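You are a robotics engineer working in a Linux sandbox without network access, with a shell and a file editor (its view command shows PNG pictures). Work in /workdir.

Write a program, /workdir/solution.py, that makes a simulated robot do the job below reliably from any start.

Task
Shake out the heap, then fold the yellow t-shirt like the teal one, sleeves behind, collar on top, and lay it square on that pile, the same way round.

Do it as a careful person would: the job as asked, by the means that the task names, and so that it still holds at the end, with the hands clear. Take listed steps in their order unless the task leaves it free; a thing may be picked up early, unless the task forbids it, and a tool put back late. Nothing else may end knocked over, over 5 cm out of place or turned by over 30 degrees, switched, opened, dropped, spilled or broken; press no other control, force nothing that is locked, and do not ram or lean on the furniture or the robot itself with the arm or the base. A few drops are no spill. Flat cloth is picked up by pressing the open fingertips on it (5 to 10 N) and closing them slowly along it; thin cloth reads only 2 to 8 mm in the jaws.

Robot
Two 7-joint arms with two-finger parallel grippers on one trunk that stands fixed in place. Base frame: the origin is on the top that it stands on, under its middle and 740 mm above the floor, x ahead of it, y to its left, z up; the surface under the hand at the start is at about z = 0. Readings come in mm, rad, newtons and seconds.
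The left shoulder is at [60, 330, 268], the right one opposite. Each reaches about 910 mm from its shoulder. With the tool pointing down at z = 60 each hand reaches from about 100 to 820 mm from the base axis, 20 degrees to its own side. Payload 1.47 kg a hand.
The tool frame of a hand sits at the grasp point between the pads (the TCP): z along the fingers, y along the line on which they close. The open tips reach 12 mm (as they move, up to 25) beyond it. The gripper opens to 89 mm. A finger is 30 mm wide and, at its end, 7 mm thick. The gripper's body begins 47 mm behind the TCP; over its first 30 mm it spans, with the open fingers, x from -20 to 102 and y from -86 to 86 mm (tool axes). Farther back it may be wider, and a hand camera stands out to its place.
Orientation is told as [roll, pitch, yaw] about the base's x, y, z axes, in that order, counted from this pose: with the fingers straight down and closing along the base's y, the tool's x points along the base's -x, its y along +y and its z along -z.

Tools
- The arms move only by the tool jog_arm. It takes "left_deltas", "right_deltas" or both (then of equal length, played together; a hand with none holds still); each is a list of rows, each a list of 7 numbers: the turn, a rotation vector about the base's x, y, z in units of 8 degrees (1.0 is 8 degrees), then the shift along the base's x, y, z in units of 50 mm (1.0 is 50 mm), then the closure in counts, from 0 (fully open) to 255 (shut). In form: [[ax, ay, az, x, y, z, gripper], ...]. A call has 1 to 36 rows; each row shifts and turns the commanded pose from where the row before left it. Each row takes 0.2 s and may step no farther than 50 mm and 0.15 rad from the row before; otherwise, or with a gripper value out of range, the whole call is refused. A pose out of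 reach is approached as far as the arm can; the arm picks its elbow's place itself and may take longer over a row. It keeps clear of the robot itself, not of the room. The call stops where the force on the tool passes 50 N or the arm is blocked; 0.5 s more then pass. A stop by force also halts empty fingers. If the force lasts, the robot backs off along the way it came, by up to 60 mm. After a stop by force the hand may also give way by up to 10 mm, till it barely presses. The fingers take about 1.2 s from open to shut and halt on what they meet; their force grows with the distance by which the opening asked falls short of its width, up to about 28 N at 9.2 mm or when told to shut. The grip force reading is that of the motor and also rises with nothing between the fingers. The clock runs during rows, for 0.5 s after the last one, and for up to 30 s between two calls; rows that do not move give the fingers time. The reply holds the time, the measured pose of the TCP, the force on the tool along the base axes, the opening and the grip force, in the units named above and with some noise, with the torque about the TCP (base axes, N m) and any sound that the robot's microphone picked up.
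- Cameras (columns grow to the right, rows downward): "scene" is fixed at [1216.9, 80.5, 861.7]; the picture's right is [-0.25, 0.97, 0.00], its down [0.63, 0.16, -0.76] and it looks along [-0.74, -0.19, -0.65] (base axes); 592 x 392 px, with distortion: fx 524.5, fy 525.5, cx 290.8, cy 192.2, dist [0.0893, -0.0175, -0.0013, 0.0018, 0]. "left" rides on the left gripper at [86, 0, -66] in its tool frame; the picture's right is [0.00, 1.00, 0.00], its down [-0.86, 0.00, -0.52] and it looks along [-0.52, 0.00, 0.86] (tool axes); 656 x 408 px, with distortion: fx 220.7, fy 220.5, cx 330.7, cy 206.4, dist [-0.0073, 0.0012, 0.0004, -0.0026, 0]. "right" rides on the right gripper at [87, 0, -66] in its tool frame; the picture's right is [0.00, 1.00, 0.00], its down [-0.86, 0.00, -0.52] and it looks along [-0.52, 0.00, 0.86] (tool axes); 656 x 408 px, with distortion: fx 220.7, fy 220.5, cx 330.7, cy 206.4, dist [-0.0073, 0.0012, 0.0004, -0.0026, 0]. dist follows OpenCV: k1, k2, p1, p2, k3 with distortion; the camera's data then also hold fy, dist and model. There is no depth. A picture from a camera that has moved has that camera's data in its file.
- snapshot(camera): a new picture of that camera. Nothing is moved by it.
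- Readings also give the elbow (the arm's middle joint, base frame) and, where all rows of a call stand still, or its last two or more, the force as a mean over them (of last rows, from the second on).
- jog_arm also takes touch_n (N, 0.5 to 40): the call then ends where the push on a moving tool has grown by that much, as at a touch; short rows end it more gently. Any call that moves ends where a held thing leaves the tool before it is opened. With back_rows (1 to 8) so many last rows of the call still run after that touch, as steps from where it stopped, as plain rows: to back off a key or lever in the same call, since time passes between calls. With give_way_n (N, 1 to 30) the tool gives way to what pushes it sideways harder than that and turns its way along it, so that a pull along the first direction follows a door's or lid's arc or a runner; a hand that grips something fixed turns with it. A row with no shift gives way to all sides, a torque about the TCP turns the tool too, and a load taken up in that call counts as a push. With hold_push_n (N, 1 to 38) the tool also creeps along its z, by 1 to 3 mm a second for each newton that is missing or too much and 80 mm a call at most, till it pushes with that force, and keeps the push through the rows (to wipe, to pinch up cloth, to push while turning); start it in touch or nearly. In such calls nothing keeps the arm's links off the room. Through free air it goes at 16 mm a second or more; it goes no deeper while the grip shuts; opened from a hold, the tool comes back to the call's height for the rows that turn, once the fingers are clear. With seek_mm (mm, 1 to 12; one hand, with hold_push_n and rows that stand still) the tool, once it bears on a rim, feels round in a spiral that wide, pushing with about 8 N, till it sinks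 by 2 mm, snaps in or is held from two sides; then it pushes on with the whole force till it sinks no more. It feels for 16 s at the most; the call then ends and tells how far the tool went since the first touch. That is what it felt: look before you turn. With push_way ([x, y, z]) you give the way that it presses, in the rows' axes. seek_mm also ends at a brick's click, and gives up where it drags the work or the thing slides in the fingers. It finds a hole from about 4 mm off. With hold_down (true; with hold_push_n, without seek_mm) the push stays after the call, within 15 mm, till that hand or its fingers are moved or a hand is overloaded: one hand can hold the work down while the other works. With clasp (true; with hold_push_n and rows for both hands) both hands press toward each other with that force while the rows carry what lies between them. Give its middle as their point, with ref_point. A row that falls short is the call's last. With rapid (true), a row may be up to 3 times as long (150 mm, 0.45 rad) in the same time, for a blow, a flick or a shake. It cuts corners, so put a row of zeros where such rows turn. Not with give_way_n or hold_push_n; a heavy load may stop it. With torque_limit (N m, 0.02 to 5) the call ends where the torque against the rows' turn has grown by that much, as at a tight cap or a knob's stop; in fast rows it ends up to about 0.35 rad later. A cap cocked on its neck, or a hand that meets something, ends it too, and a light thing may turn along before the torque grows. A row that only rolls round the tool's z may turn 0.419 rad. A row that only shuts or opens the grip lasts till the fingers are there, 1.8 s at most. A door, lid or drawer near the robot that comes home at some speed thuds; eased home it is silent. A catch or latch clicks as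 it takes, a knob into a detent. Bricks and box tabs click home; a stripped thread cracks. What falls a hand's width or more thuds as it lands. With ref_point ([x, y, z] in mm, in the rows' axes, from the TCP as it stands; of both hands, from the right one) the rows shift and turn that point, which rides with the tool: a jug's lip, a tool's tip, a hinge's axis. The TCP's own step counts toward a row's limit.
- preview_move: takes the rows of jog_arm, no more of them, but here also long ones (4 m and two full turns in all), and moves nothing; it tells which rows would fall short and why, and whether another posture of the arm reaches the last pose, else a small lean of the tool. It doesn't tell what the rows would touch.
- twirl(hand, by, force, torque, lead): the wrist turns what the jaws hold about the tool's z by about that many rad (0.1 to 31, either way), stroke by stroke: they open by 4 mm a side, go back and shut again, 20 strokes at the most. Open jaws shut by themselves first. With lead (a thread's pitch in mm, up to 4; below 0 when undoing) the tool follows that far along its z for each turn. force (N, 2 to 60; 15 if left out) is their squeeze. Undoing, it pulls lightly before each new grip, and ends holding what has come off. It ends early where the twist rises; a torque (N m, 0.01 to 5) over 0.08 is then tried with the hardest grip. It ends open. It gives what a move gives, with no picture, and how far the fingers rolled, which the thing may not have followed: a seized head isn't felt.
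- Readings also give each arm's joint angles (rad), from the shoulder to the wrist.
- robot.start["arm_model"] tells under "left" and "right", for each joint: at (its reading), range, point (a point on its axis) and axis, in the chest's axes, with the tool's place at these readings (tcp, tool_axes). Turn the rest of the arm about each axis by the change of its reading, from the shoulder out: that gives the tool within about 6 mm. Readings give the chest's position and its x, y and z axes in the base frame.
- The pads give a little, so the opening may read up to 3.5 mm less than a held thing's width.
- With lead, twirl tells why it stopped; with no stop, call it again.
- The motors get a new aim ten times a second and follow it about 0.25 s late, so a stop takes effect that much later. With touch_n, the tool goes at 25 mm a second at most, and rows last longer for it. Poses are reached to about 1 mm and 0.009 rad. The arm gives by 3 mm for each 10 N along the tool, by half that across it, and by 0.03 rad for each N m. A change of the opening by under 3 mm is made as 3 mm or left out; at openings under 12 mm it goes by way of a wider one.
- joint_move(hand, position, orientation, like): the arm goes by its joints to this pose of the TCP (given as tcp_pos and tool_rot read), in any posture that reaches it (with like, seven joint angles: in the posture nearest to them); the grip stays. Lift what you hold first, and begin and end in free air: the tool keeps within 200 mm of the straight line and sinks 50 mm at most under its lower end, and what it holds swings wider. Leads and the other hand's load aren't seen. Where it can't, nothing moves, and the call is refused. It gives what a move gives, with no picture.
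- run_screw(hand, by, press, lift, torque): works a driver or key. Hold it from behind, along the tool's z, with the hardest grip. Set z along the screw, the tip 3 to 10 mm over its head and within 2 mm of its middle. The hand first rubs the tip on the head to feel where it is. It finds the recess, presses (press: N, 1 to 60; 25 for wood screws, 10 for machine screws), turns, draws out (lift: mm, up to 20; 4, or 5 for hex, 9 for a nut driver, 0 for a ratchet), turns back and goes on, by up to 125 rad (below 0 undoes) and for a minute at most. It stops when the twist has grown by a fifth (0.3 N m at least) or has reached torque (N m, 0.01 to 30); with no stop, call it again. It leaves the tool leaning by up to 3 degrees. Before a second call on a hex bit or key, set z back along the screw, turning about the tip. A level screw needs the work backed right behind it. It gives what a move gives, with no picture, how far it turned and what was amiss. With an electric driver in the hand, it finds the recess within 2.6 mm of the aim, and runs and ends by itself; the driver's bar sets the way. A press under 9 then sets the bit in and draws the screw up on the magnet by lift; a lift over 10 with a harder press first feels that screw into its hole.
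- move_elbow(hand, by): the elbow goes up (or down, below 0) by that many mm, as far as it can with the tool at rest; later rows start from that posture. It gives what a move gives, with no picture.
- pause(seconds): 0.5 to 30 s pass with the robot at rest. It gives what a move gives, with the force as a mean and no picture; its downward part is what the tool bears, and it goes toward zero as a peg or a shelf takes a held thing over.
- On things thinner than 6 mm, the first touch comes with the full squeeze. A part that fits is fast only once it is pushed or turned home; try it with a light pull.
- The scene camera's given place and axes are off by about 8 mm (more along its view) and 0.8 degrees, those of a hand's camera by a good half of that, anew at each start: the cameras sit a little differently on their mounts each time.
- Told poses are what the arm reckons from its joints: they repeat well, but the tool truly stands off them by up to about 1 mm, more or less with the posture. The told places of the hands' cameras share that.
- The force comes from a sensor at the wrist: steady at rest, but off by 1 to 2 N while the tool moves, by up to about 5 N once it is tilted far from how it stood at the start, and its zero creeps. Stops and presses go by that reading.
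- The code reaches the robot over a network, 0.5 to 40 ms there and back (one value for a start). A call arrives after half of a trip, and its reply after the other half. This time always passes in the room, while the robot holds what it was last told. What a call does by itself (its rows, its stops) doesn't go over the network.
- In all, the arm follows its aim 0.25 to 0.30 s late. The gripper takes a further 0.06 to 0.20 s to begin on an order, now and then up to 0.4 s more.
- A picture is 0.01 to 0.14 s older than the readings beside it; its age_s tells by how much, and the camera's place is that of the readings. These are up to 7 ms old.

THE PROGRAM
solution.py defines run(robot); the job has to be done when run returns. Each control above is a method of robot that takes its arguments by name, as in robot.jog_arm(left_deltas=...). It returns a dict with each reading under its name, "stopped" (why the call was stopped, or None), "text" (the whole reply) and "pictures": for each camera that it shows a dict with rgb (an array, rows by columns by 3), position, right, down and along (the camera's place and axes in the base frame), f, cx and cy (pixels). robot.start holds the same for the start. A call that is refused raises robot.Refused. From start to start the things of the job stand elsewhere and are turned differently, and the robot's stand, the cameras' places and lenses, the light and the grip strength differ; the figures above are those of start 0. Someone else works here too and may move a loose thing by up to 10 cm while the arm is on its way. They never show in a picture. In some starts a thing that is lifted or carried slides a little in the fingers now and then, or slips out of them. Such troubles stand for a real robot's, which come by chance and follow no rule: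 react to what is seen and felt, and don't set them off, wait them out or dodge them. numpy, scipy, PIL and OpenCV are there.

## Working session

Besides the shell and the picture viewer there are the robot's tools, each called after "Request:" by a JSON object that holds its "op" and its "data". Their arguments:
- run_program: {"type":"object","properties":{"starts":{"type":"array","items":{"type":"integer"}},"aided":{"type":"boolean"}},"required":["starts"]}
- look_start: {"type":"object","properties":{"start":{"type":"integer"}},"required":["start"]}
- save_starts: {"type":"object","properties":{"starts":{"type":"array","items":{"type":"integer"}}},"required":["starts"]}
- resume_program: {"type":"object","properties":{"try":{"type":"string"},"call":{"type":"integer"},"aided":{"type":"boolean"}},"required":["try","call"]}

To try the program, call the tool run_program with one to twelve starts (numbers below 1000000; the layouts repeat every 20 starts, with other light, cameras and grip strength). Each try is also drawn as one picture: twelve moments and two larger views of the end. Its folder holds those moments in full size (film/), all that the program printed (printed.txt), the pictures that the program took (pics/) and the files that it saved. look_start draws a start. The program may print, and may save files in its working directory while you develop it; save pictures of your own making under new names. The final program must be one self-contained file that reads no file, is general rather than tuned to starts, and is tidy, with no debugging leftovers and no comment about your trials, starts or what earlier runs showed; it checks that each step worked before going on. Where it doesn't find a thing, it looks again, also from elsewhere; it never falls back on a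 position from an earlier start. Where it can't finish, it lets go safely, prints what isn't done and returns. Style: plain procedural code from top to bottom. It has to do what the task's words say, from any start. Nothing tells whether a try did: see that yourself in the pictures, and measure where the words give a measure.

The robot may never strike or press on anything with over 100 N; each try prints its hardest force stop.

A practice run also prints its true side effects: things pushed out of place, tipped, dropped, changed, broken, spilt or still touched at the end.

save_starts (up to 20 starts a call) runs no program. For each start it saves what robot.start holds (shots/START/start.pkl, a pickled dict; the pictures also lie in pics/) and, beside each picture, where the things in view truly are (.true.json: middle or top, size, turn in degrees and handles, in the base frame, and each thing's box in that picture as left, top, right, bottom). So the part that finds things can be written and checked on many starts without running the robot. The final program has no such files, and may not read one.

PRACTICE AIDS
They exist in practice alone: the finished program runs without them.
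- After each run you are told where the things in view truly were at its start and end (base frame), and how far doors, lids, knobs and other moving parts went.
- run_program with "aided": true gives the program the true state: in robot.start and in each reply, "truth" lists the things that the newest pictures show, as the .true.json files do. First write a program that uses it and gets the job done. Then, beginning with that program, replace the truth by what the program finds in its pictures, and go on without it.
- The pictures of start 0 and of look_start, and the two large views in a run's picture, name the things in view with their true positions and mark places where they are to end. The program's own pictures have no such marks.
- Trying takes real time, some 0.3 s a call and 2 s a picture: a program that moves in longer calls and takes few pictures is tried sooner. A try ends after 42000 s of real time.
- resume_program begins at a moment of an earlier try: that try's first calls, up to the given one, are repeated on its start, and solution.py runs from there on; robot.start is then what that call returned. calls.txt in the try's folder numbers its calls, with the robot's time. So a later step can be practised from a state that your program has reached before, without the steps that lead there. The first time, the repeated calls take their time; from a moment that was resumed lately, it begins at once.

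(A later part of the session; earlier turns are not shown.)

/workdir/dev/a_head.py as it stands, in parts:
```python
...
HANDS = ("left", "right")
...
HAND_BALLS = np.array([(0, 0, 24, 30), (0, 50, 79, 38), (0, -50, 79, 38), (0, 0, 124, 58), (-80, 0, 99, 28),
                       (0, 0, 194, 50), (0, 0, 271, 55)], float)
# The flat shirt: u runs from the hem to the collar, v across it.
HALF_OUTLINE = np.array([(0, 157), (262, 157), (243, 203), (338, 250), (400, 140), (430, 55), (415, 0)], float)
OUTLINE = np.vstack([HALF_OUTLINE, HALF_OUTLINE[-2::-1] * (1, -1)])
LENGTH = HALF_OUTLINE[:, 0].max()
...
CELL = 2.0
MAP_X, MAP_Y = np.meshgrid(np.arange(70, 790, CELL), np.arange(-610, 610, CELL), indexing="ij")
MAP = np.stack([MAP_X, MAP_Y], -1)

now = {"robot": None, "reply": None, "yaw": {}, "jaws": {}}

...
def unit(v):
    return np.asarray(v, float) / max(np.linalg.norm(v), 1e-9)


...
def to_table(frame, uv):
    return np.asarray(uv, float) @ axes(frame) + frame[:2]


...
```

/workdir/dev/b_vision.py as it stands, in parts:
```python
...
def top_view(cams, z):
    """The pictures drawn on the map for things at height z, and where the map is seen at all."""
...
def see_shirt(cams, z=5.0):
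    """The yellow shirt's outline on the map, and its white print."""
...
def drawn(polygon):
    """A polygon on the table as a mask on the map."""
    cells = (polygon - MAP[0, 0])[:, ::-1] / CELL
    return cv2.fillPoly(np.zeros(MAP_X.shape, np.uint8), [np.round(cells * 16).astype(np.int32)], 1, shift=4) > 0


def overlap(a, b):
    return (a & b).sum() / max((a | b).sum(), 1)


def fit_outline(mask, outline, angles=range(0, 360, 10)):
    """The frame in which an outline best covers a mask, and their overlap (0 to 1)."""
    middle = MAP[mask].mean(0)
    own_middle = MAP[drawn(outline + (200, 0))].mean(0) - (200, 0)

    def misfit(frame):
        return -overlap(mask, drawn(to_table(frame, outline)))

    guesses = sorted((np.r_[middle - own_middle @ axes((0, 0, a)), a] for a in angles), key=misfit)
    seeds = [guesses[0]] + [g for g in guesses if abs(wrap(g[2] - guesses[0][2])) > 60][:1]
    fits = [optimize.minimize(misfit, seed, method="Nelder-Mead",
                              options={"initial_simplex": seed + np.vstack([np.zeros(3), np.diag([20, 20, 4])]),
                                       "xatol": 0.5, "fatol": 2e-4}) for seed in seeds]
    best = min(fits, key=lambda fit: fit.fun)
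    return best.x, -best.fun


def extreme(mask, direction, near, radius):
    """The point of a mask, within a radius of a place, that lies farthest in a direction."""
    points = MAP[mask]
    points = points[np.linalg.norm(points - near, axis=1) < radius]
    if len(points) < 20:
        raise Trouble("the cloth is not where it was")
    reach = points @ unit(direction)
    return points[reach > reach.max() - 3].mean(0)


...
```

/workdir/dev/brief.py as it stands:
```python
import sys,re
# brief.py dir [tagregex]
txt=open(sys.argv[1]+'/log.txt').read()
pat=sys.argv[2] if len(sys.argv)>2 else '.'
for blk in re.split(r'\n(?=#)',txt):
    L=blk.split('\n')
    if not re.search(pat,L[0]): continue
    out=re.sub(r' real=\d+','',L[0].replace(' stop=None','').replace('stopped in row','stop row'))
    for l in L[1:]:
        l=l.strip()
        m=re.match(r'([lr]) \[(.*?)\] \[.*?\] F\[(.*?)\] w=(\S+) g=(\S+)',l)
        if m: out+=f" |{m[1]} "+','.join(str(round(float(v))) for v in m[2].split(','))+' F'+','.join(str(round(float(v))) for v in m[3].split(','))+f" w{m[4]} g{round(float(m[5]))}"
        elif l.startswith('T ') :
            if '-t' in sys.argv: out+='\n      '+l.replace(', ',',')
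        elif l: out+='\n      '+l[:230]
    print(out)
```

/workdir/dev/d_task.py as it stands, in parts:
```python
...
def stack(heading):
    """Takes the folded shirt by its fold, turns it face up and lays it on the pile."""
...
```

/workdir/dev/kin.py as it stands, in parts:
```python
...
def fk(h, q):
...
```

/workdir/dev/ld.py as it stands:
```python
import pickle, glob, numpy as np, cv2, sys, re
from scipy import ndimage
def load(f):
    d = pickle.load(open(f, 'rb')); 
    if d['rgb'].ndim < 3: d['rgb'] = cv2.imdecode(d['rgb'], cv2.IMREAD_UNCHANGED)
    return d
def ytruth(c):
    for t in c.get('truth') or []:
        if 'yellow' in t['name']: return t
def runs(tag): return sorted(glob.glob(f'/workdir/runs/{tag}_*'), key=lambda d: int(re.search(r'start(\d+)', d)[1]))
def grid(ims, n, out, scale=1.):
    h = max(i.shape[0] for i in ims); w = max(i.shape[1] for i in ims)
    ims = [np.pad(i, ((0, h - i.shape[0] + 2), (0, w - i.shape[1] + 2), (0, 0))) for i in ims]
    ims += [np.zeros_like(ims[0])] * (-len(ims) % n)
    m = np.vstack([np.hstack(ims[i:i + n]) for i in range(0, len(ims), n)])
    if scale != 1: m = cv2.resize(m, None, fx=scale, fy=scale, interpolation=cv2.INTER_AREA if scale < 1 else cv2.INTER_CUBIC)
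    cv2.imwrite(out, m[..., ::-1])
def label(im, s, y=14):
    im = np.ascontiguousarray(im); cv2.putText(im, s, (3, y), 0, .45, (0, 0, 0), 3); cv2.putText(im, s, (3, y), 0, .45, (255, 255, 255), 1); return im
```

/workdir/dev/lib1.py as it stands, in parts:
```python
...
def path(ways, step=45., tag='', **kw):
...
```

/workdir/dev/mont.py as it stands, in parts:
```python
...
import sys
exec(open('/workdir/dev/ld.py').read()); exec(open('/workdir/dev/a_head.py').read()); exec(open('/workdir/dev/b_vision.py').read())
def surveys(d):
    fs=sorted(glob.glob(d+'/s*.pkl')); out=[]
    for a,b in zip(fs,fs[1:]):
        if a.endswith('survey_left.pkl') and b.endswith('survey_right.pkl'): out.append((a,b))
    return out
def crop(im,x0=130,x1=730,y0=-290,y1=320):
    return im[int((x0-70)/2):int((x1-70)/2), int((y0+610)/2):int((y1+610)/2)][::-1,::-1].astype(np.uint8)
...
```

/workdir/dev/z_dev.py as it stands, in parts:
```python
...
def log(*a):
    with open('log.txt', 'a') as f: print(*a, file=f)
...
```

View /workdir/tmp/m0.png

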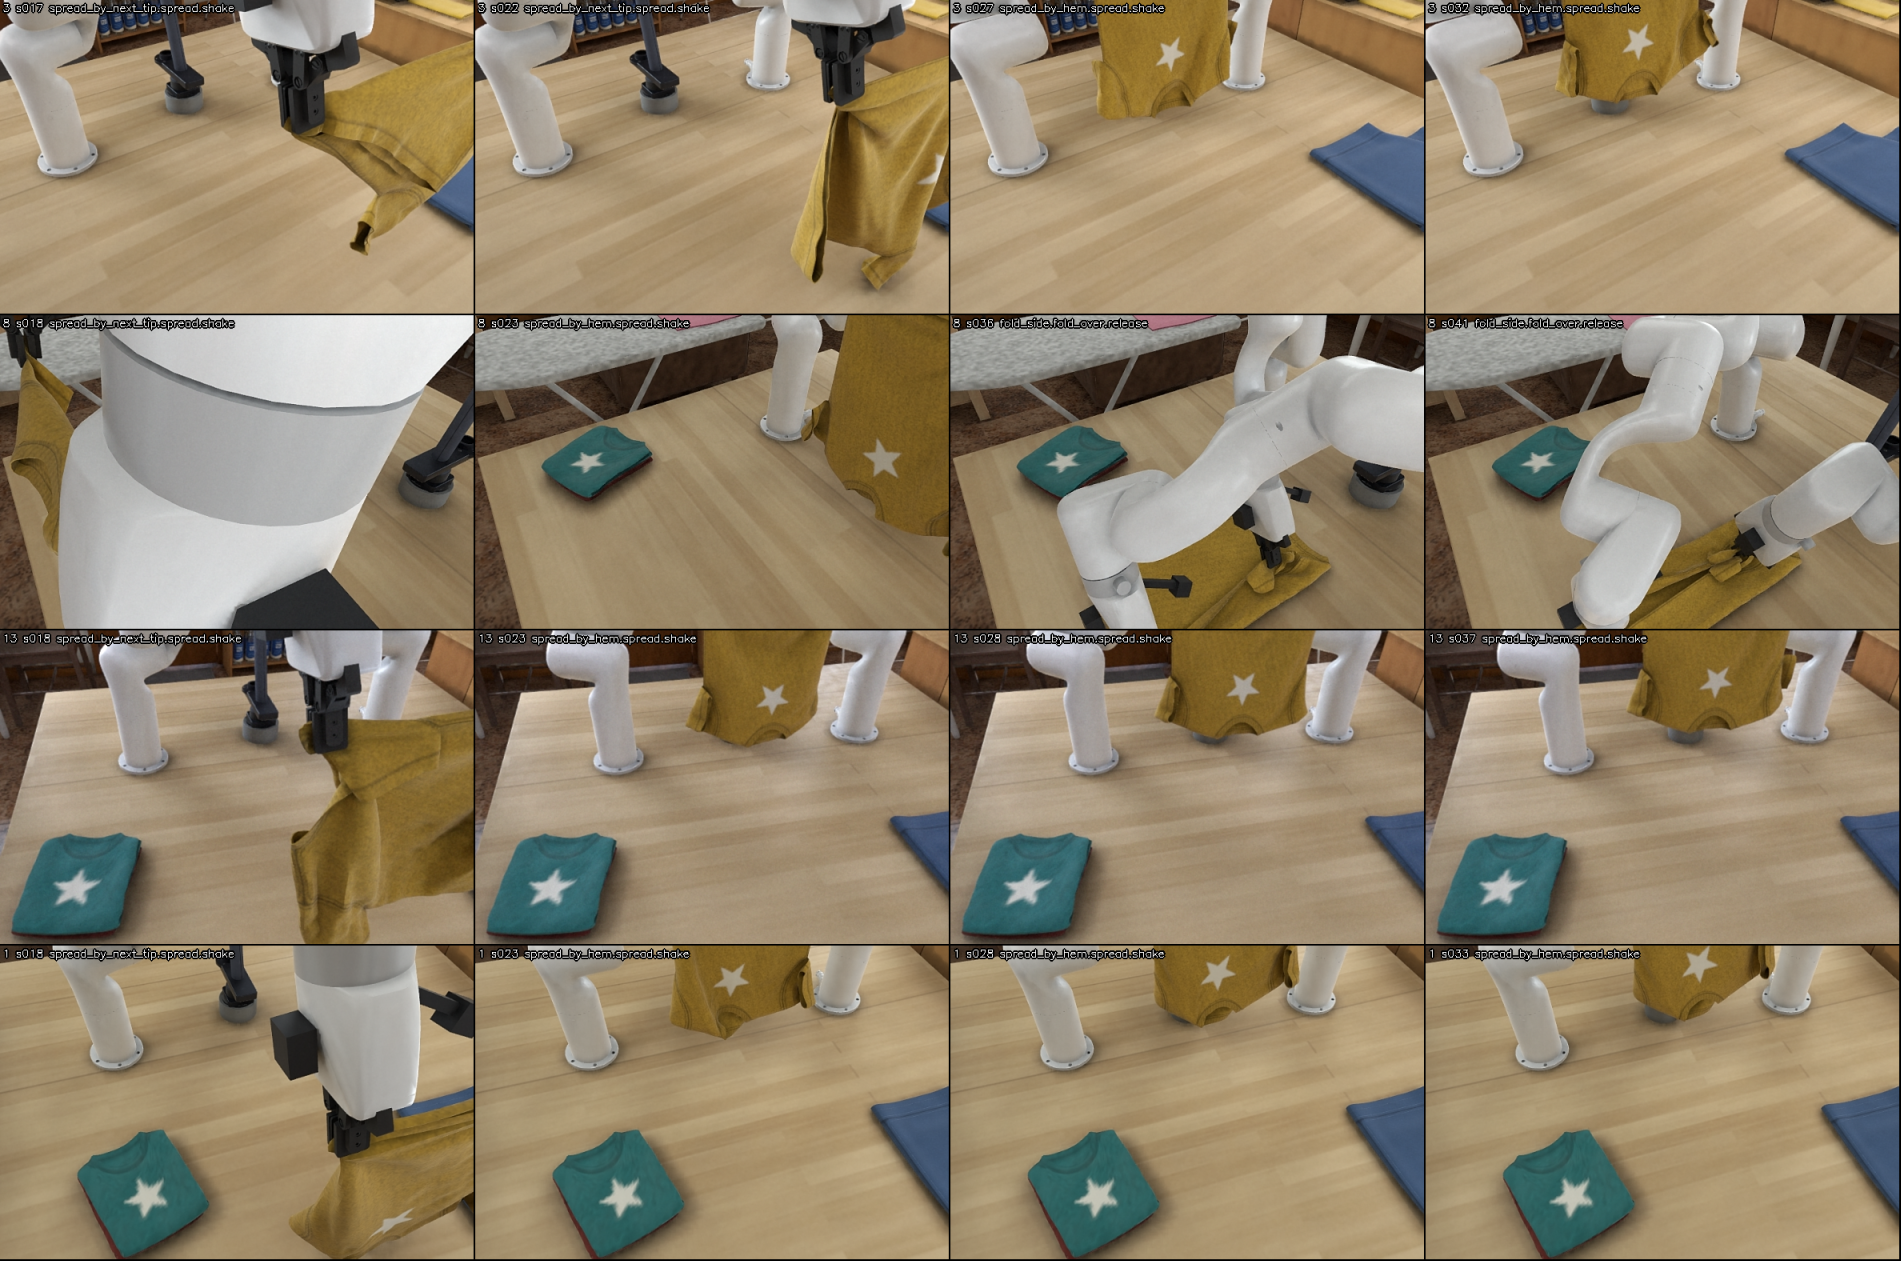

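```bash
cd /workdir; cat > tmp/v.py <<'EOF'
exec(open('dev/mont.py').read().split("if __name__")[0])
ims=[]
for n,k in ((8,37),(8,42),(12,34)):
    fs=glob.glob(f'runs/007_start{n}/s{k:03d}*.pkl')+glob.glob(f'runs/007_start{n}/s{k+1:03d}*.pkl')
    im=crop(top_view([load(f) for f in fs],8.)[0],170,700,-220,220); ims.append(label(cv2.resize(im,None,fx=2,fy=2,interpolation=cv2.INTER_CUBIC),f'{n} {k}'))
grid(ims,3,'tmp/m1.png')
ims=[]
for k in (21,22,34,35,44,45):
    f=glob.glob(f'runs/007_start8/s{k:03d}*.pkl')[0]; ims.append(label(load(f)['rgb'],f.split('/')[-1]))
grid(ims,3,'tmp/m0.png',.7)
a,b=cv2.imread('tmp/m1.png'),cv2.imread('tmp/m0.png'); w=max(a.shape[1],b.shape[1])
cv2.imwrite('tmp/m0.png',np.vstack([np.pad(i,((0,0),(0,w-i.shape[1]),(0,0))) for i in (a,b)]))
EOF
python3 tmp/v.py; grep -h "TEXT" runs/007_start*/log.txt | sed 's/[0-9.]\+/N/g' | sort | uniq -c | sort -rn | cut -c1-220
cat > dev/arms.py <<'EOF'
# real clearance and elbow swivel from logged joint angles
import sys,re,glob; sys.path.insert(0,'/workdir/dev')
from kin import *
exec(open('/workdir/dev/a_head.py').read())
def balls(h,q):
    P,M,pts,ax=fk(h,q); B=HAND_BALLS.copy(); B[:,:3]=(B[:,:3]-(0,0,24))@R0@M.T+P
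    L=np.vstack([np.linspace(pts[5],pts[5]+ax[4]*((pts[3]-pts[5])@ax[4]),8),np.linspace(pts[3],pts[1],6)])
    line=unit(pts[5]-pts[1]); up=unit((0,0,1)-line[2]*line); e=pts[3]-pts[1]
    return np.vstack([B,np.c_[L,np.full(14,50)]]), P, np.degrees(np.arctan2(e@np.cross(up,line),e@up))
for d in sorted(glob.glob(f'/workdir/runs/{sys.argv[1]}_*')):
    for blk in re.split(r'\n(?=#)',open(d+'/log.txt').read()):
        q=re.findall(r'q=(\[.*?\])',blk)
        if len(q)<2: continue
        (a,Pa,sa),(b,Pb,sb)=[balls(h,eval(x)) for h,x in zip(HANDS,q)]
        G=np.linalg.norm(a[:,None,:3]-b[:,:3],axis=2)-a[:,None,3]-b[:,3]; meet=re.search(r'would meet ([^;]*)',blk)
        if meet or G.min()<float(sys.argv[2]): print(d.split('start')[-1],blk.split(' real')[0][:50],Pa.round().astype(int),Pb.round().astype(int),'swivel',round(sa),round(sb),'gap',round(G.min()),*np.unravel_index(G.argmin(),G.shape),meet[1] if meet else '')
EOF
python3 dev/arms.py 007 22 | cut -c1-170
```

```text
      5     TEXT right hand out of reach, approached as far as the arm can: row N (row N: the arm would meet the other arm; short by N mm and N rad)
      1     TEXT left hand out of reach, approached as far as the arm can: row N (row N: the arm would meet the robot's body; short by N mm and N rad)
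      1     TEXT left hand out of reach, approached as far as the arm can: row N (row N: joint N at its end (N is at the shoulder); short by N mm and N rad)
13 #55 [spread.pinch.travel] t=92.6 [302 177  87] [510 168  88] swivel -4 39 gap 8 6 9 
13 #58 [spread_by_hem.spread.pinch] t=94.4 [300 180  32] [522 174  32] swivel -2 39 gap 16 6 9 
13 #59 [spread_by_hem.spread.pinch] t=99.1 [302 179  30] [524 174  28] swivel -2 39 gap 16 6 9 
2 #70 [spread.pinch.travel] t=124.8 [ 450 -116   87] [ 284 -128  359] swivel -19 5 gap -21 9 1 the other arm
2 #71 [let_go.release.release] t=126.1 [ 448 -118  158] [ 285 -128  429] swivel -19 4 gap -8 8 1 
2 #78 [spread.pinch.travel] t=134.6 [ 449 -117   87] [ 285 -128  359] swivel -21 4 gap -23 9 1 the other arm
2 #79 [let_go.release.release] t=136.0 [ 448 -118  158] [ 285 -128  429] swivel -21 4 gap -10 9 1 
2 #86 [spread.pinch.travel] t=144.4 [ 448 -119   87] [ 285 -128  360] swivel -21 4 gap -24 9 1 the other arm
2 #87 [let_go.release.release] t=146.0 [ 448 -118  156] [ 285 -128  431] swivel -21 4 gap -9 9 1 
4 #68 [spread.pinch.travel] t=120.3 [531 105  87] [625 -52  86] swivel -8 10 gap 20 3 4 
4 #71 [spread_by_hem.spread.pinch] t=122.1 [530 108  32] [623 -51  33] swivel -9 10 gap 21 3 4 
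4 #72 [spread_by_hem.spread.pinch] t=126.3 [531 106  27] [624 -52  26] swivel -9 11 gap 21 3 4 
4 #79 [spread.release.release] t=141.5 [503 172 105] [278 172 105] swivel -2 -13 gap 15 9 6 
6 #55 [spread.pinch.travel] t=93.5 [295 167  88] [500 193  87] swivel -7 45 gap -15 6 9 
6 #58 [spread_by_hem.spread.pinch] t=95.1 [273 163  32] [498 188  31] swivel -5 46 gap -6 6 10 
6 #59 [spread_by_hem.spread.pinch] t=99.2 [275 162  29] [500 189  28] swivel -4 45 gap -6 6 10 
8 #70 [fold_over.pinch.travel] t=121.7 [622 159  88] [313  88 201] swivel -18 55 gap -9 12 6 the other arm
8 #71 [let_go.release.release] t=123.5 [622 160 159] [313  87 272] swivel -15 55 gap 4 12 6 
8 #78 [fold_over.pinch.travel] t=129.5 [624 158  87] [315 103 183] swivel -15 54 gap -5 12 6 the other arm
8 #79 [let_go.release.release] t=131.8 [624 159 156] [315 104 253] swivel -13 54 gap -2 12 6 
8 #108 [fold_over.pinch.travel] t=185.0 [635  90  88] [643 -45  87] swivel -31 -11 gap 19 3 3 
8 #113 [fold.fold_hem.fold_over] t=200.2 [252  79  83] [247 -59  66] swivel -33 17 gap 23 3 3 the robot's body
8 #114 [let_go] t=202.3 [260  80  84] [257 -57  85] swivel -14 6 gap 21 3 3 
8 #115 [let_go.release.release] t=204.9 [261  80 154] [258 -58 154] swivel -22 10 gap 22 3 3 
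```

View /workdir/tmp/m0.png

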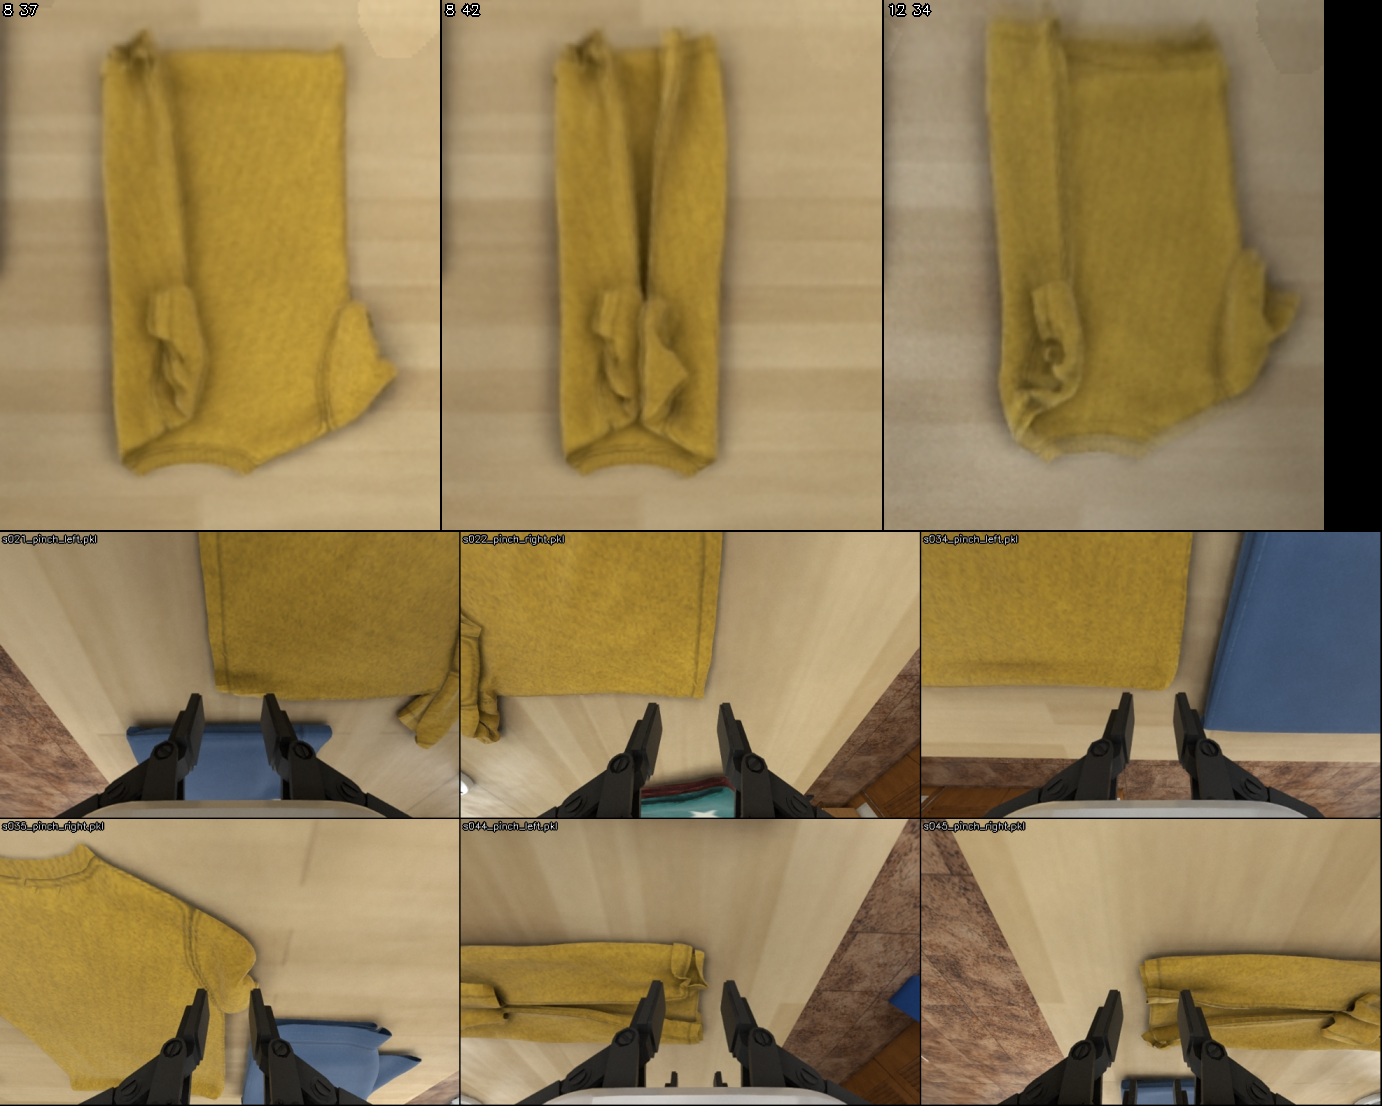

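```bash
cd /workdir; python3 dev/arms.py 007 1000 > tmp/arms.txt; for n in 0 3 8; do grep "^$n .*survey" tmp/arms.txt | sed 's/.*swivel \(\S* \S*\).*/\1/' | tr '\n' ';'; echo; done
grep "^8 " tmp/arms.txt | sed -n '28,60p' | cut -c1-120
python3 - <<'EOF'
import re,glob,collections
T=collections.defaultdict(lambda:[0,0,0])
for d in glob.glob('/workdir/runs/007_*'):
    t0=r0=0; prev='';k=0
    for m in re.finditer(r'#\d+ \[(\S*)\] t=(\S+) real=(\d+)',open(d+'/log.txt').read()):
        t,r=float(m[2]),int(m[3]); k=k+1 if m[1]==prev else 0; prev=m[1]
        key='.'.join(m[1].split('.')[-2:])+str(k); T[key][0]+=1;T[key][1]+=t-t0;T[key][2]+=r-r0;t0,r0=t,r
for k,v in sorted(T.items(),key=lambda kv:-kv[1][2])[:14]: print(k,v[0],round(v[1]/v[0],1),round(v[2]/v[0]),v[2])
EOF
python3 dev/brief.py runs/007_start14 . -t | awk '/^#5[4-9] /{f=1} f' | cut -c1-170 | grep -v "RET \(face\|see_pile\|free\)\|PIC.*left$" | head -32;  grep -B8 "joint . at its end" runs/007_start3/log.txt | cut -c1-200 | tail -9
```

```text
5 -5;5 -5;5 -5;18 -6;11 -19;74 -10;67 26;62 26;61 26;56 -77;
5 -5;5 -5;5 -5;18 -6;21 -6;12 -18;22 -10;32 21;34 25;36 25;
5 -5;5 -6;5 -5;17 -6;9 -64;22 -48;22 57;12 56;12 56;9 55;9 55;7 20;37 18;
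8 #45 [shake_out.spread_by_next_tip.spread] t=78.2 [674 220 430] [ 674 -181  430] swivel -18 39 gap 192 4 4 
8 #46 [shake_out.spread_by_next_tip.spread] t=80.2 [674 244 431] [ 674 -207  432] swivel -18 38 gap 240 4 4 
8 #47 [shake_out.spread_by_next_tip.spread] t=81.0 [674 241 434] [ 674 -202  433] swivel -19 37 gap 232 4 4 
8 #48 [spread.shake.shake] t=83.5 [674 240 434] [ 674 -202  434] swivel -18 36 gap 231 4 4 
8 #50 [shake_out.spread_by_next_tip.spread] t=87.2 [278 239  38] [ 279 -200   38] swivel 8 -16 gap 223 4 4 
8 #51 [spread.release.release] t=89.0 [263 239 108] [ 264 -200  108] swivel 14 -29 gap 223 4 4 
8 #52 [look.survey.travel] t=90.6 [290 130 448] [ 290 -130  449] swivel 22 -48 gap 84 2 1 
8 #55 [spread.pinch.travel] t=94.4 [556 139  88] [ 554 -111   88] swivel -15 -26 gap 34 4 4 
8 #58 [spread_by_hem.spread.pinch] t=96.9 [552 140  32] [ 547 -116   30] swivel -16 -29 gap 40 4 4 
8 #59 [spread_by_hem.spread.pinch] t=101.2 [554 138  27] [ 549 -115   27] swivel -16 -29 gap 38 4 4 
8 #60 [shake_out.spread_by_hem.spread] t=106.0 [149 147 461] [ 149 -108  461] swivel 4 94 gap 38 4 4 
8 #61 [shake_out.spread_by_hem.spread] t=107.5 [151 158 461] [ 149 -118  462] swivel 6 95 gap 60 4 4 
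8 #62 [shake_out.spread_by_hem.spread] t=109.0 [149 153 463] [ 149 -115  464] swivel 4 94 gap 52 4 4 
8 #63 [spread.shake.shake] t=111.2 [149 154 464] [ 149 -115  464] swivel 3 99 gap 53 4 4 
8 #65 [shake_out.spread_by_hem.spread] t=115.2 [616 153  38] [ 613 -112   38] swivel -21 56 gap 48 4 4 
8 #66 [spread.release.release] t=116.9 [630 154 108] [ 628 -112  108] swivel -20 57 gap 50 4 4 
8 #67 [look.survey.travel] t=118.7 [290 130 448] [ 290 -130  449] swivel 22 57 gap 84 2 1 
8 #70 [fold_over.pinch.travel] t=121.7 [622 159  88] [313  88 201] swivel -18 55 gap -9 12 6 the other arm
8 #71 [let_go.release.release] t=123.5 [622 160 159] [313  87 272] swivel -15 55 gap 4 12 6 
8 #72 [survey.travel] t=125.0 [289 131 449] [ 290 -130  449] swivel 12 56 gap 86 2 1 
8 #75 [look.survey.travel] t=126.1 [291 130 448] [ 290 -130  448] swivel 12 56 gap 84 2 1 
8 #78 [fold_over.pinch.travel] t=129.5 [624 158  87] [315 103 183] swivel -15 54 gap -5 12 6 the other arm
8 #79 [let_go.release.release] t=131.8 [624 159 156] [315 104 253] swivel -13 54 gap -2 12 6 
8 #80 [survey.travel] t=134.2 [290 129 450] [ 289 -130  449] swivel 9 55 gap 83 2 1 
8 #83 [look.survey.travel] t=135.3 [290 130 449] [ 290 -130  449] swivel 9 55 gap 84 2 1 
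8 #86 [fold_over.pinch.travel] t=139.4 [622 159  87] [325 188  88] swivel -13 56 gap 32 11 6 
8 #89 [fold_side.fold_over.pinch] t=141.8 [614 159  32] [326 187  31] swivel -10 52 gap 49 10 6 
8 #90 [fold_side.fold_over.pinch] t=150.2 [616 158  29] [326 188  29] swivel -10 52 gap 50 10 6 
8 #91 [fold.fold_side.fold_over] t=153.2 [623  79  39] [328  30  39] swivel -20 -12 gap 88 10 6 
8 #93 [fold_over.release.release] t=155.5 [623  78 110] [328  28 111] swivel -10 -5 gap 64 10 6 
8 #94 [look.survey.travel] t=157.1 [290 131 449] [ 290 -130  449] swivel 7 20 gap 85 2 1 
8 #97 [fold_over.pinch.travel] t=160.4 [ 329 -150   87] [ 624 -103   87] swivel 0 -9 gap 52 6 10 
8 #100 [fold_side.fold_over.pinch] t=162.2 [ 324 -145   31] [ 624 -102   32] swivel 1 -10 gap 77 6 10 
spread.pinch1 65 6.0 193 12522
spread_by_hem.spread0 72 4.4 127 9127
spread_by_next_tip.spread0 51 3.9 127 6455
shake.shake0 75 2.5 68 5119
release.release0 91 2.2 41 3756
lift_heap.drag_out0 24 2.5 80 1911
spread_by_next_tip.spread1 26 2.4 66 1728
spread.pinch0 65 2.0 23 1526
shake_out.lift_heap1 12 2.4 108 1292
fold_over.pinch1 5 7.8 257 1287
spread_by_hem.spread1 35 1.4 35 1233
spread_by_hem.spread2 35 1.2 30 1057
pinch.travel0 78 4.0 12 940
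survey.travel0 119 2.1 8 935
#54 [shake_out.look.survey] PIC s020 right
      T [[274,-149,12],[435,-79,4],[285,223,16],[306,169,31]] neck [418.0,159.0,4.0] open 0.42 top 39.0
      RET fit_outline [[394.9, -167.7, 113.6], 0.408]
      CALL spread_by_next_tip [[[279.2, 220.0], [279.2, -179.8]], 2]
      CALL spread [[[434.2, 164.0], [255.6, -175.0]], [680, 20], [280, 20], 410, 600]
#55 [spread.pinch.travel] t=93.4 |l 435,165,87 F1,0,0 w45.6 g0 |r 256,-175,88 F0,0,0 w44.8 g0
      T [[274,-149,12],[435,-79,4],[285,223,16],[306,169,31]] neck [418.0,159.0,4.0] open 0.42 top 39.0
      RET drift [0.0, 14.0]
#57 [spread_by_next_tip.spread.pinch] PIC s022 right
      T [[274,-149,12],[435,-79,4],[285,223,16],[306,169,31]] neck [418.0,159.0,4.0] open 0.42 top 39.0
      RET drift [4.0, 0.0]
#58 [spread_by_next_tip.spread.pinch] t=95.2 |l 434,178,33 F0,1,0 w45.6 g0 |r 259,-174,31 F0,0,0 w44.8 g0
#59 [spread_by_next_tip.spread.pinch] t=103.9 |l 435,178,28 F1,0,4 w4.4 g13 |r 261,-173,27 F-2,1,8 w8.4 g4
#60 [shake_out.spread_by_next_tip.spread] t=107.9 |l 674,212,430 F0,0,0 w4.4 g13 |r 673,-174,430 F0,0,0 w8.0 g2
#61 [shake_out.spread_by_next_tip.spread] t=110.3 stop=stop row 9 (left hand): the force on the tool changed  |l 675,249,430 F0,1,-1 w4.4 g13 |r 674,-209,432 F0,0,0 w0.0 
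      TROUBLE in spread the cloth slipped out of the fingers
      TROUBLE in spread_by_next_tip the cloth slipped out of the fingers
      CALL let_go []
#62 [let_go] t=112.6 |l 680,247,84 F0,0,0 w4.4 g13 |r 673,-209,432 F0,0,0 w0.0 g7
#63 [let_go.release.release] t=114.6 |l 679,247,155 F0,0,0 w40.5 g0 |r 670,-209,501 F0,0,0 w40.1 g0
#64 [survey.travel] t=117.1 |l 290,130,449 F0,0,0 w88.7 g0 |r 291,-130,450 F0,0,0 w88.7 g0
      T [[732,193,12],[636,188,4],[626,247,19],[703,211,1]] neck [677.0,225.0,61.0] open 0.17 top 106.0
#66 [survey] PIC s024 right
      T [[732,193,12],[636,188,4],[626,247,19],[703,211,1]] neck [677.0,225.0,61.0] open 0.17 top 106.0
#67 [look.survey.travel] t=119.1 |l 290,130,449 F0,0,0 w88.7 g0 |r 288,-130,449 F0,0,0 w88.7 g0
      T [[732,193,12],[636,188,4],[626,247,19],[703,211,1]] neck [677.0,225.0,61.0] open 0.17 top 106.0
#69 [shake_out.look.survey] PIC s026 right
      T [[732,193,12],[636,188,4],[626,247,19],[703,211,1]] neck [677.0,225.0,61.0] open 0.17 top 106.0
      RET fit_outline [[1000.7, -47.2, 119.5], 0.646]
      CALL spread_by_hem [[1000.7, -47.2, 119.5]]
      TROUBLE in spread_by_hem the cloth is not where it was
      CALL let_go []
    l [621.0, 152.7, 31.1] [-0. -0.  2.] F[0.0, -0.2, 0.5] w=32.0 g=0.0 q=[2.738, -0.901, -2.25, 1.677, -0.824, 0.979, -2.313]
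    r [329.1, 186.8, 30.7] [-0. -0.  2.] F[0.0, 0.6, 0.3] w=31.7 g=0.0 q=[0.51, 0.777, 0.693, 1.721, -0.623, 0.878, -1.702]
#117 [fold_side.fold_over.pinch] t=229.4 real=4961 stop=None
    l [622.0, 151.8, 28.8] [-1. -0.  2.] F[-0.2, -0.2, 7.0] w=3.2 g=27.4 q=[2.733, -0.909, -2.246, 1.679, -0.834, 0.97, -2.311]
    r [330.1, 188.5, 28.7] [ 0. -0.  2.] F[-0.5, -0.5, 6.2] w=3.5 g=28.1 q=[0.515, 0.784, 0.688, 1.717, -0.628, 0.871, -1.698]
#118 [fold.fold_side.fold_over] t=231.6 real=5047 stop=None
    l [618.9, 83.8, 57.2] [25.  0.  2.] F[0.6, -0.7, -0.2] w=3.2 g=27.4 q=[3.06, -1.466, -1.606, 1.157, -1.662, 1.976, -2.07]
    r [332.5, 35.3, 87.3] [25.  0.  3.] F[-1.2, 0.5, -0.2] w=3.2 g=27.8 q=[-0.6, 0.487, 1.34, 2.539, -0.499, 0.248, -2.072]
    TEXT left hand out of reach, approached as far as the arm can: row 8 (row 8: joint 1 at its end (1 is at the shoulder); short by 6.0 mm and 0.0 rad)
```

```bash
cd /workdir; python3 - <<'EOF'
s=open('dev/b_vision.py').read()
s=s.replace('''    own_middle = MAP[drawn(outline + (200, 0))].mean(0) - (200, 0)

    def misfit(frame):
        return -overlap(mask, drawn(to_table(frame, outline)))
''','''    own = drawn(outline + (200, 0))
    own_middle, both = MAP[own].mean(0) - (200, 0), own.sum() + mask.sum()

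    def misfit(frame):
        shared = (mask & drawn(to_table(frame, outline))).sum()
        return -shared / (both - shared)
''')
open('dev/b_vision.py','w').write(s)
EOF
cat > tmp/v.py <<'EOF'
exec(open('dev/mont.py').read().split("if __name__")[0])
ims=[]
for n,k in ((3,28),(13,29),(7,28),(8,24)):
    cams=[load(glob.glob(f'runs/007_start{n}/s{j:03d}*.pkl')[0]) for j in (k,k+1)]
    v=see_shirt(cams); F,fit=fit_outline(v['mask'],OUTLINE); rgb=top_view(cams,5.)[0]
    U,V=np.meshgrid(np.arange(-20,460,1.),np.arange(-260,260,1.),indexing='ij'); P=(to_table(F,np.dstack([U,V]))-MAP[0,0])/2
    im=cv2.remap(rgb,P[...,1].astype('f4'),P[...,0].astype('f4'),cv2.INTER_CUBIC).clip(0,255).astype(np.uint8)
    for u in range(0,460,50): im[u+20,::4]=255
    for w in range(-250,260,50): im[::4,w+260]=255
    cv2.polylines(im,[(OUTLINE[:,::-1]+(260,20)).astype(np.int32)],True,(255,0,0),1)
    ims.append(label(im[::-1],f'{n} {k} {fit:.2f}'))
grid(ims,2,'tmp/m0.png',1.3)
EOF
python3 tmp/v.py
```

```text
(no output)
```

View /workdir/tmp/m0.png

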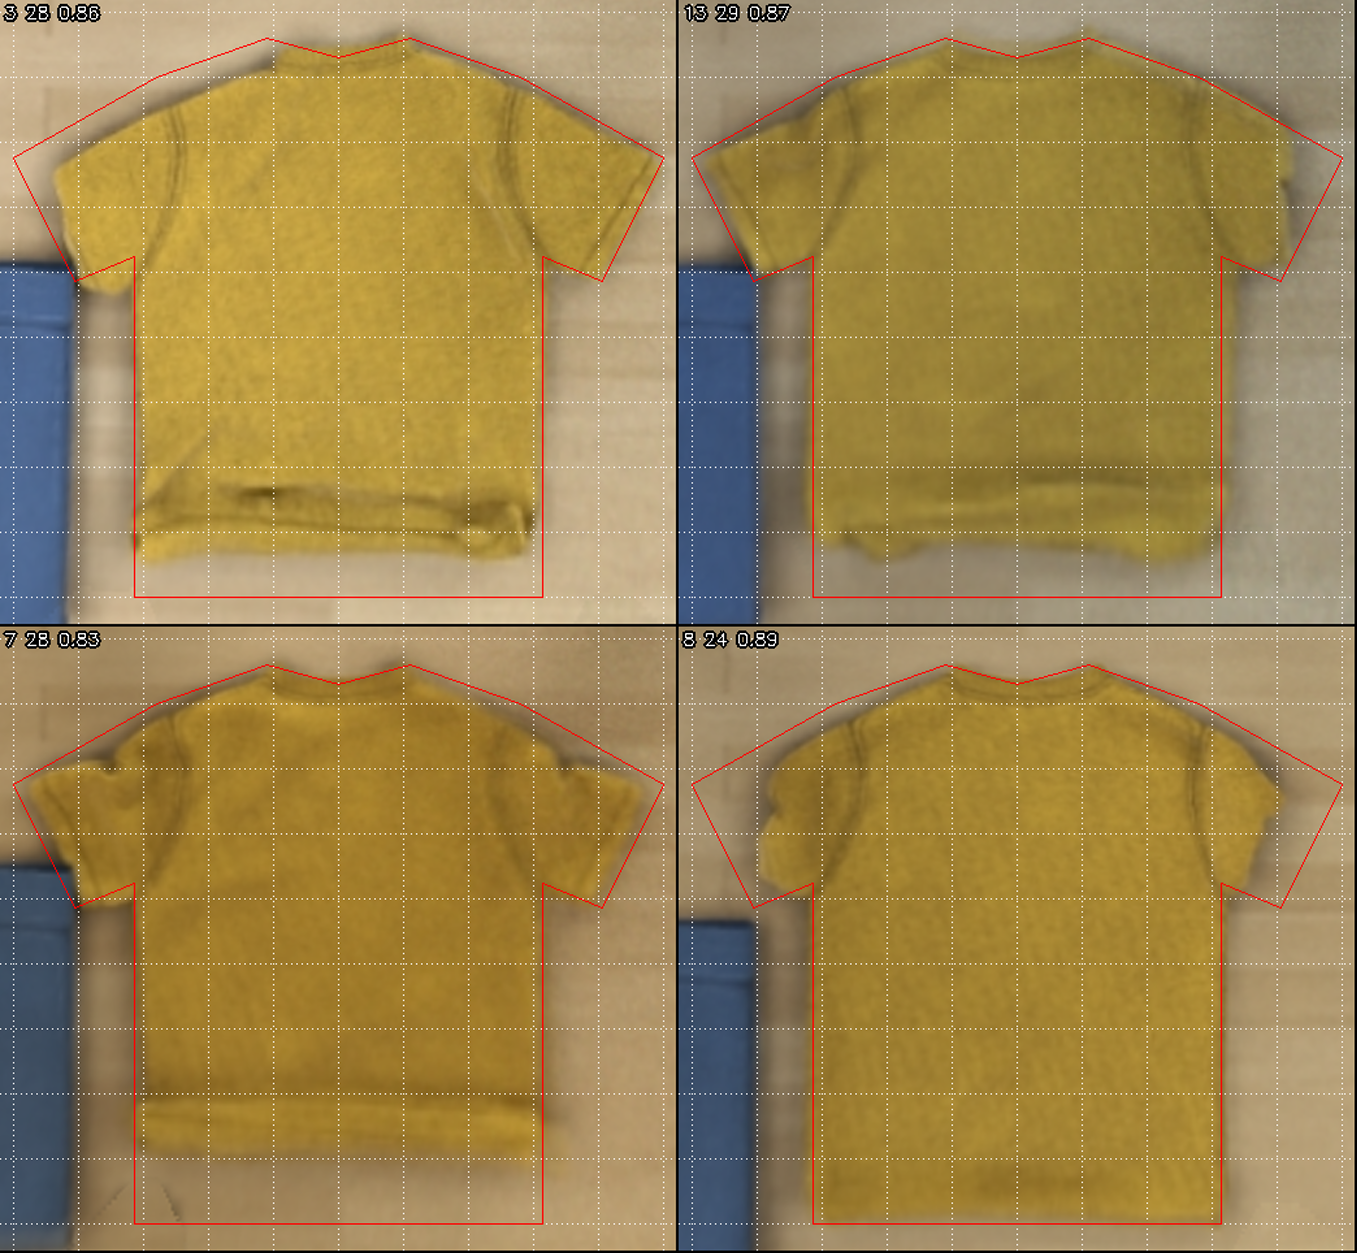

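```bash
cd /workdir; python3 - <<'EOF'
s=open('dev/a_head.py').read()
s=s.replace("[(0, 157), (262, 157), (243, 203), (338, 250), (400, 140), (430, 55), (415, 0)]","[(0, 157), (258, 157), (243, 196), (335, 240), (388, 140), (427, 55), (417, 0)]")
open('dev/a_head.py','w').write(s)
s=open('dev/b_vision.py').read()
s=s.replace('''def extreme(''','''def top_edge(v):
    """The u of the flat shirt's top edge, along its shoulders and its collar."""
    return np.interp(np.abs(v), HALF_OUTLINE[:2:-1, 1], HALF_OUTLINE[:2:-1, 0])


def fit_shoulders(mask, frame):
    """The frame, near a given one, that suits the shoulders and the collar, and by how many mm they miss it."""
    depth = CELL * (ndimage.distance_transform_edt(mask) - ndimage.distance_transform_edt(~mask))
    v = np.arange(-155, 156, 5)
    edge = np.c_[top_edge(v) - LENGTH, v]

    def miss(neck):
        gaps = ndimage.map_coordinates(depth, ((to_table(neck, edge) - MAP[0, 0]) / CELL).T, order=1, cval=-50)
        return np.sqrt(np.mean(gaps ** 2))

    guess = np.r_[to_table(frame, (LENGTH, 0)), frame[2]]
    neck = optimize.minimize(lambda n: miss(n) + 0.03 * np.linalg.norm((n - guess) * (1, 1, 2)), guess,
                             method="Nelder-Mead", options={"initial_simplex": guess + SIMPLEX, "xatol": 0.2}).x
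    return np.r_[to_table(neck, (-LENGTH, 0)), neck[2]], miss(neck)


def extreme(''')
s=s.replace('seed + np.vstack([np.zeros(3), np.diag([20, 20, 4])])','seed + SIMPLEX')
open('dev/b_vision.py','w').write(s)
s=open('dev/a_head.py').read()
s=s.replace('''MAP = np.stack([MAP_X, MAP_Y], -1)
''','''MAP = np.stack([MAP_X, MAP_Y], -1)
SIMPLEX = np.array([(0, 0, 0), (20, 0, 0), (0, 20, 0), (0, 0, 4)], float)  # first steps in fitting a frame
''')
open('dev/a_head.py','w').write(s)
EOF
cat > dev/fits.py <<'EOF'
# fits.py TAG lo hi : surveys whose outline fit lies between lo and hi, with overlays
exec(open('/workdir/dev/mont.py').read().split("if __name__")[0])
ims=[]
for d in runs(sys.argv[1]):
    last=None;k=0
    for fs in surveys(d)[3:]:
        cams=[load(f) for f in fs]; t=ytruth(cams[0]) or ytruth(cams[1]) or {}
        if t and t.get('own_corners')==last: continue
        last=t.get('own_corners')
        v=see_shirt(cams); F,fit=fit_outline(v['mask'],OUTLINE)
        if not float(sys.argv[2])<fit<float(sys.argv[3]): continue
        k+=1
        if k>int(sys.argv[4]): break
        G,miss=fit_shoulders(v['mask'],F); im=top_view(cams,5.)[0].astype(np.uint8)
        cv2.polylines(im,[((to_table(F,OUTLINE)-MAP[0,0])[:,::-1]/2).astype(np.int32)],True,(255,0,0),1)
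        w=np.arange(-155,156,5); cv2.polylines(im,[((to_table(G,np.c_[top_edge(w),w])-MAP[0,0])[:,::-1]/2).astype(np.int32)],False,(0,0,255),1)
        ims.append(label(cv2.resize(crop(im),None,fx=.72,fy=.72,interpolation=cv2.INTER_AREA),f"{d.split('start')[-1]} s{fs[0].split('/s')[-1][:3]} f{fit:.2f} m{miss:.1f}"))
grid(ims,8,'/workdir/tmp/m0.png')
EOF
python3 dev/fits.py 007 .5 1 3
```

```text
(no output)
```

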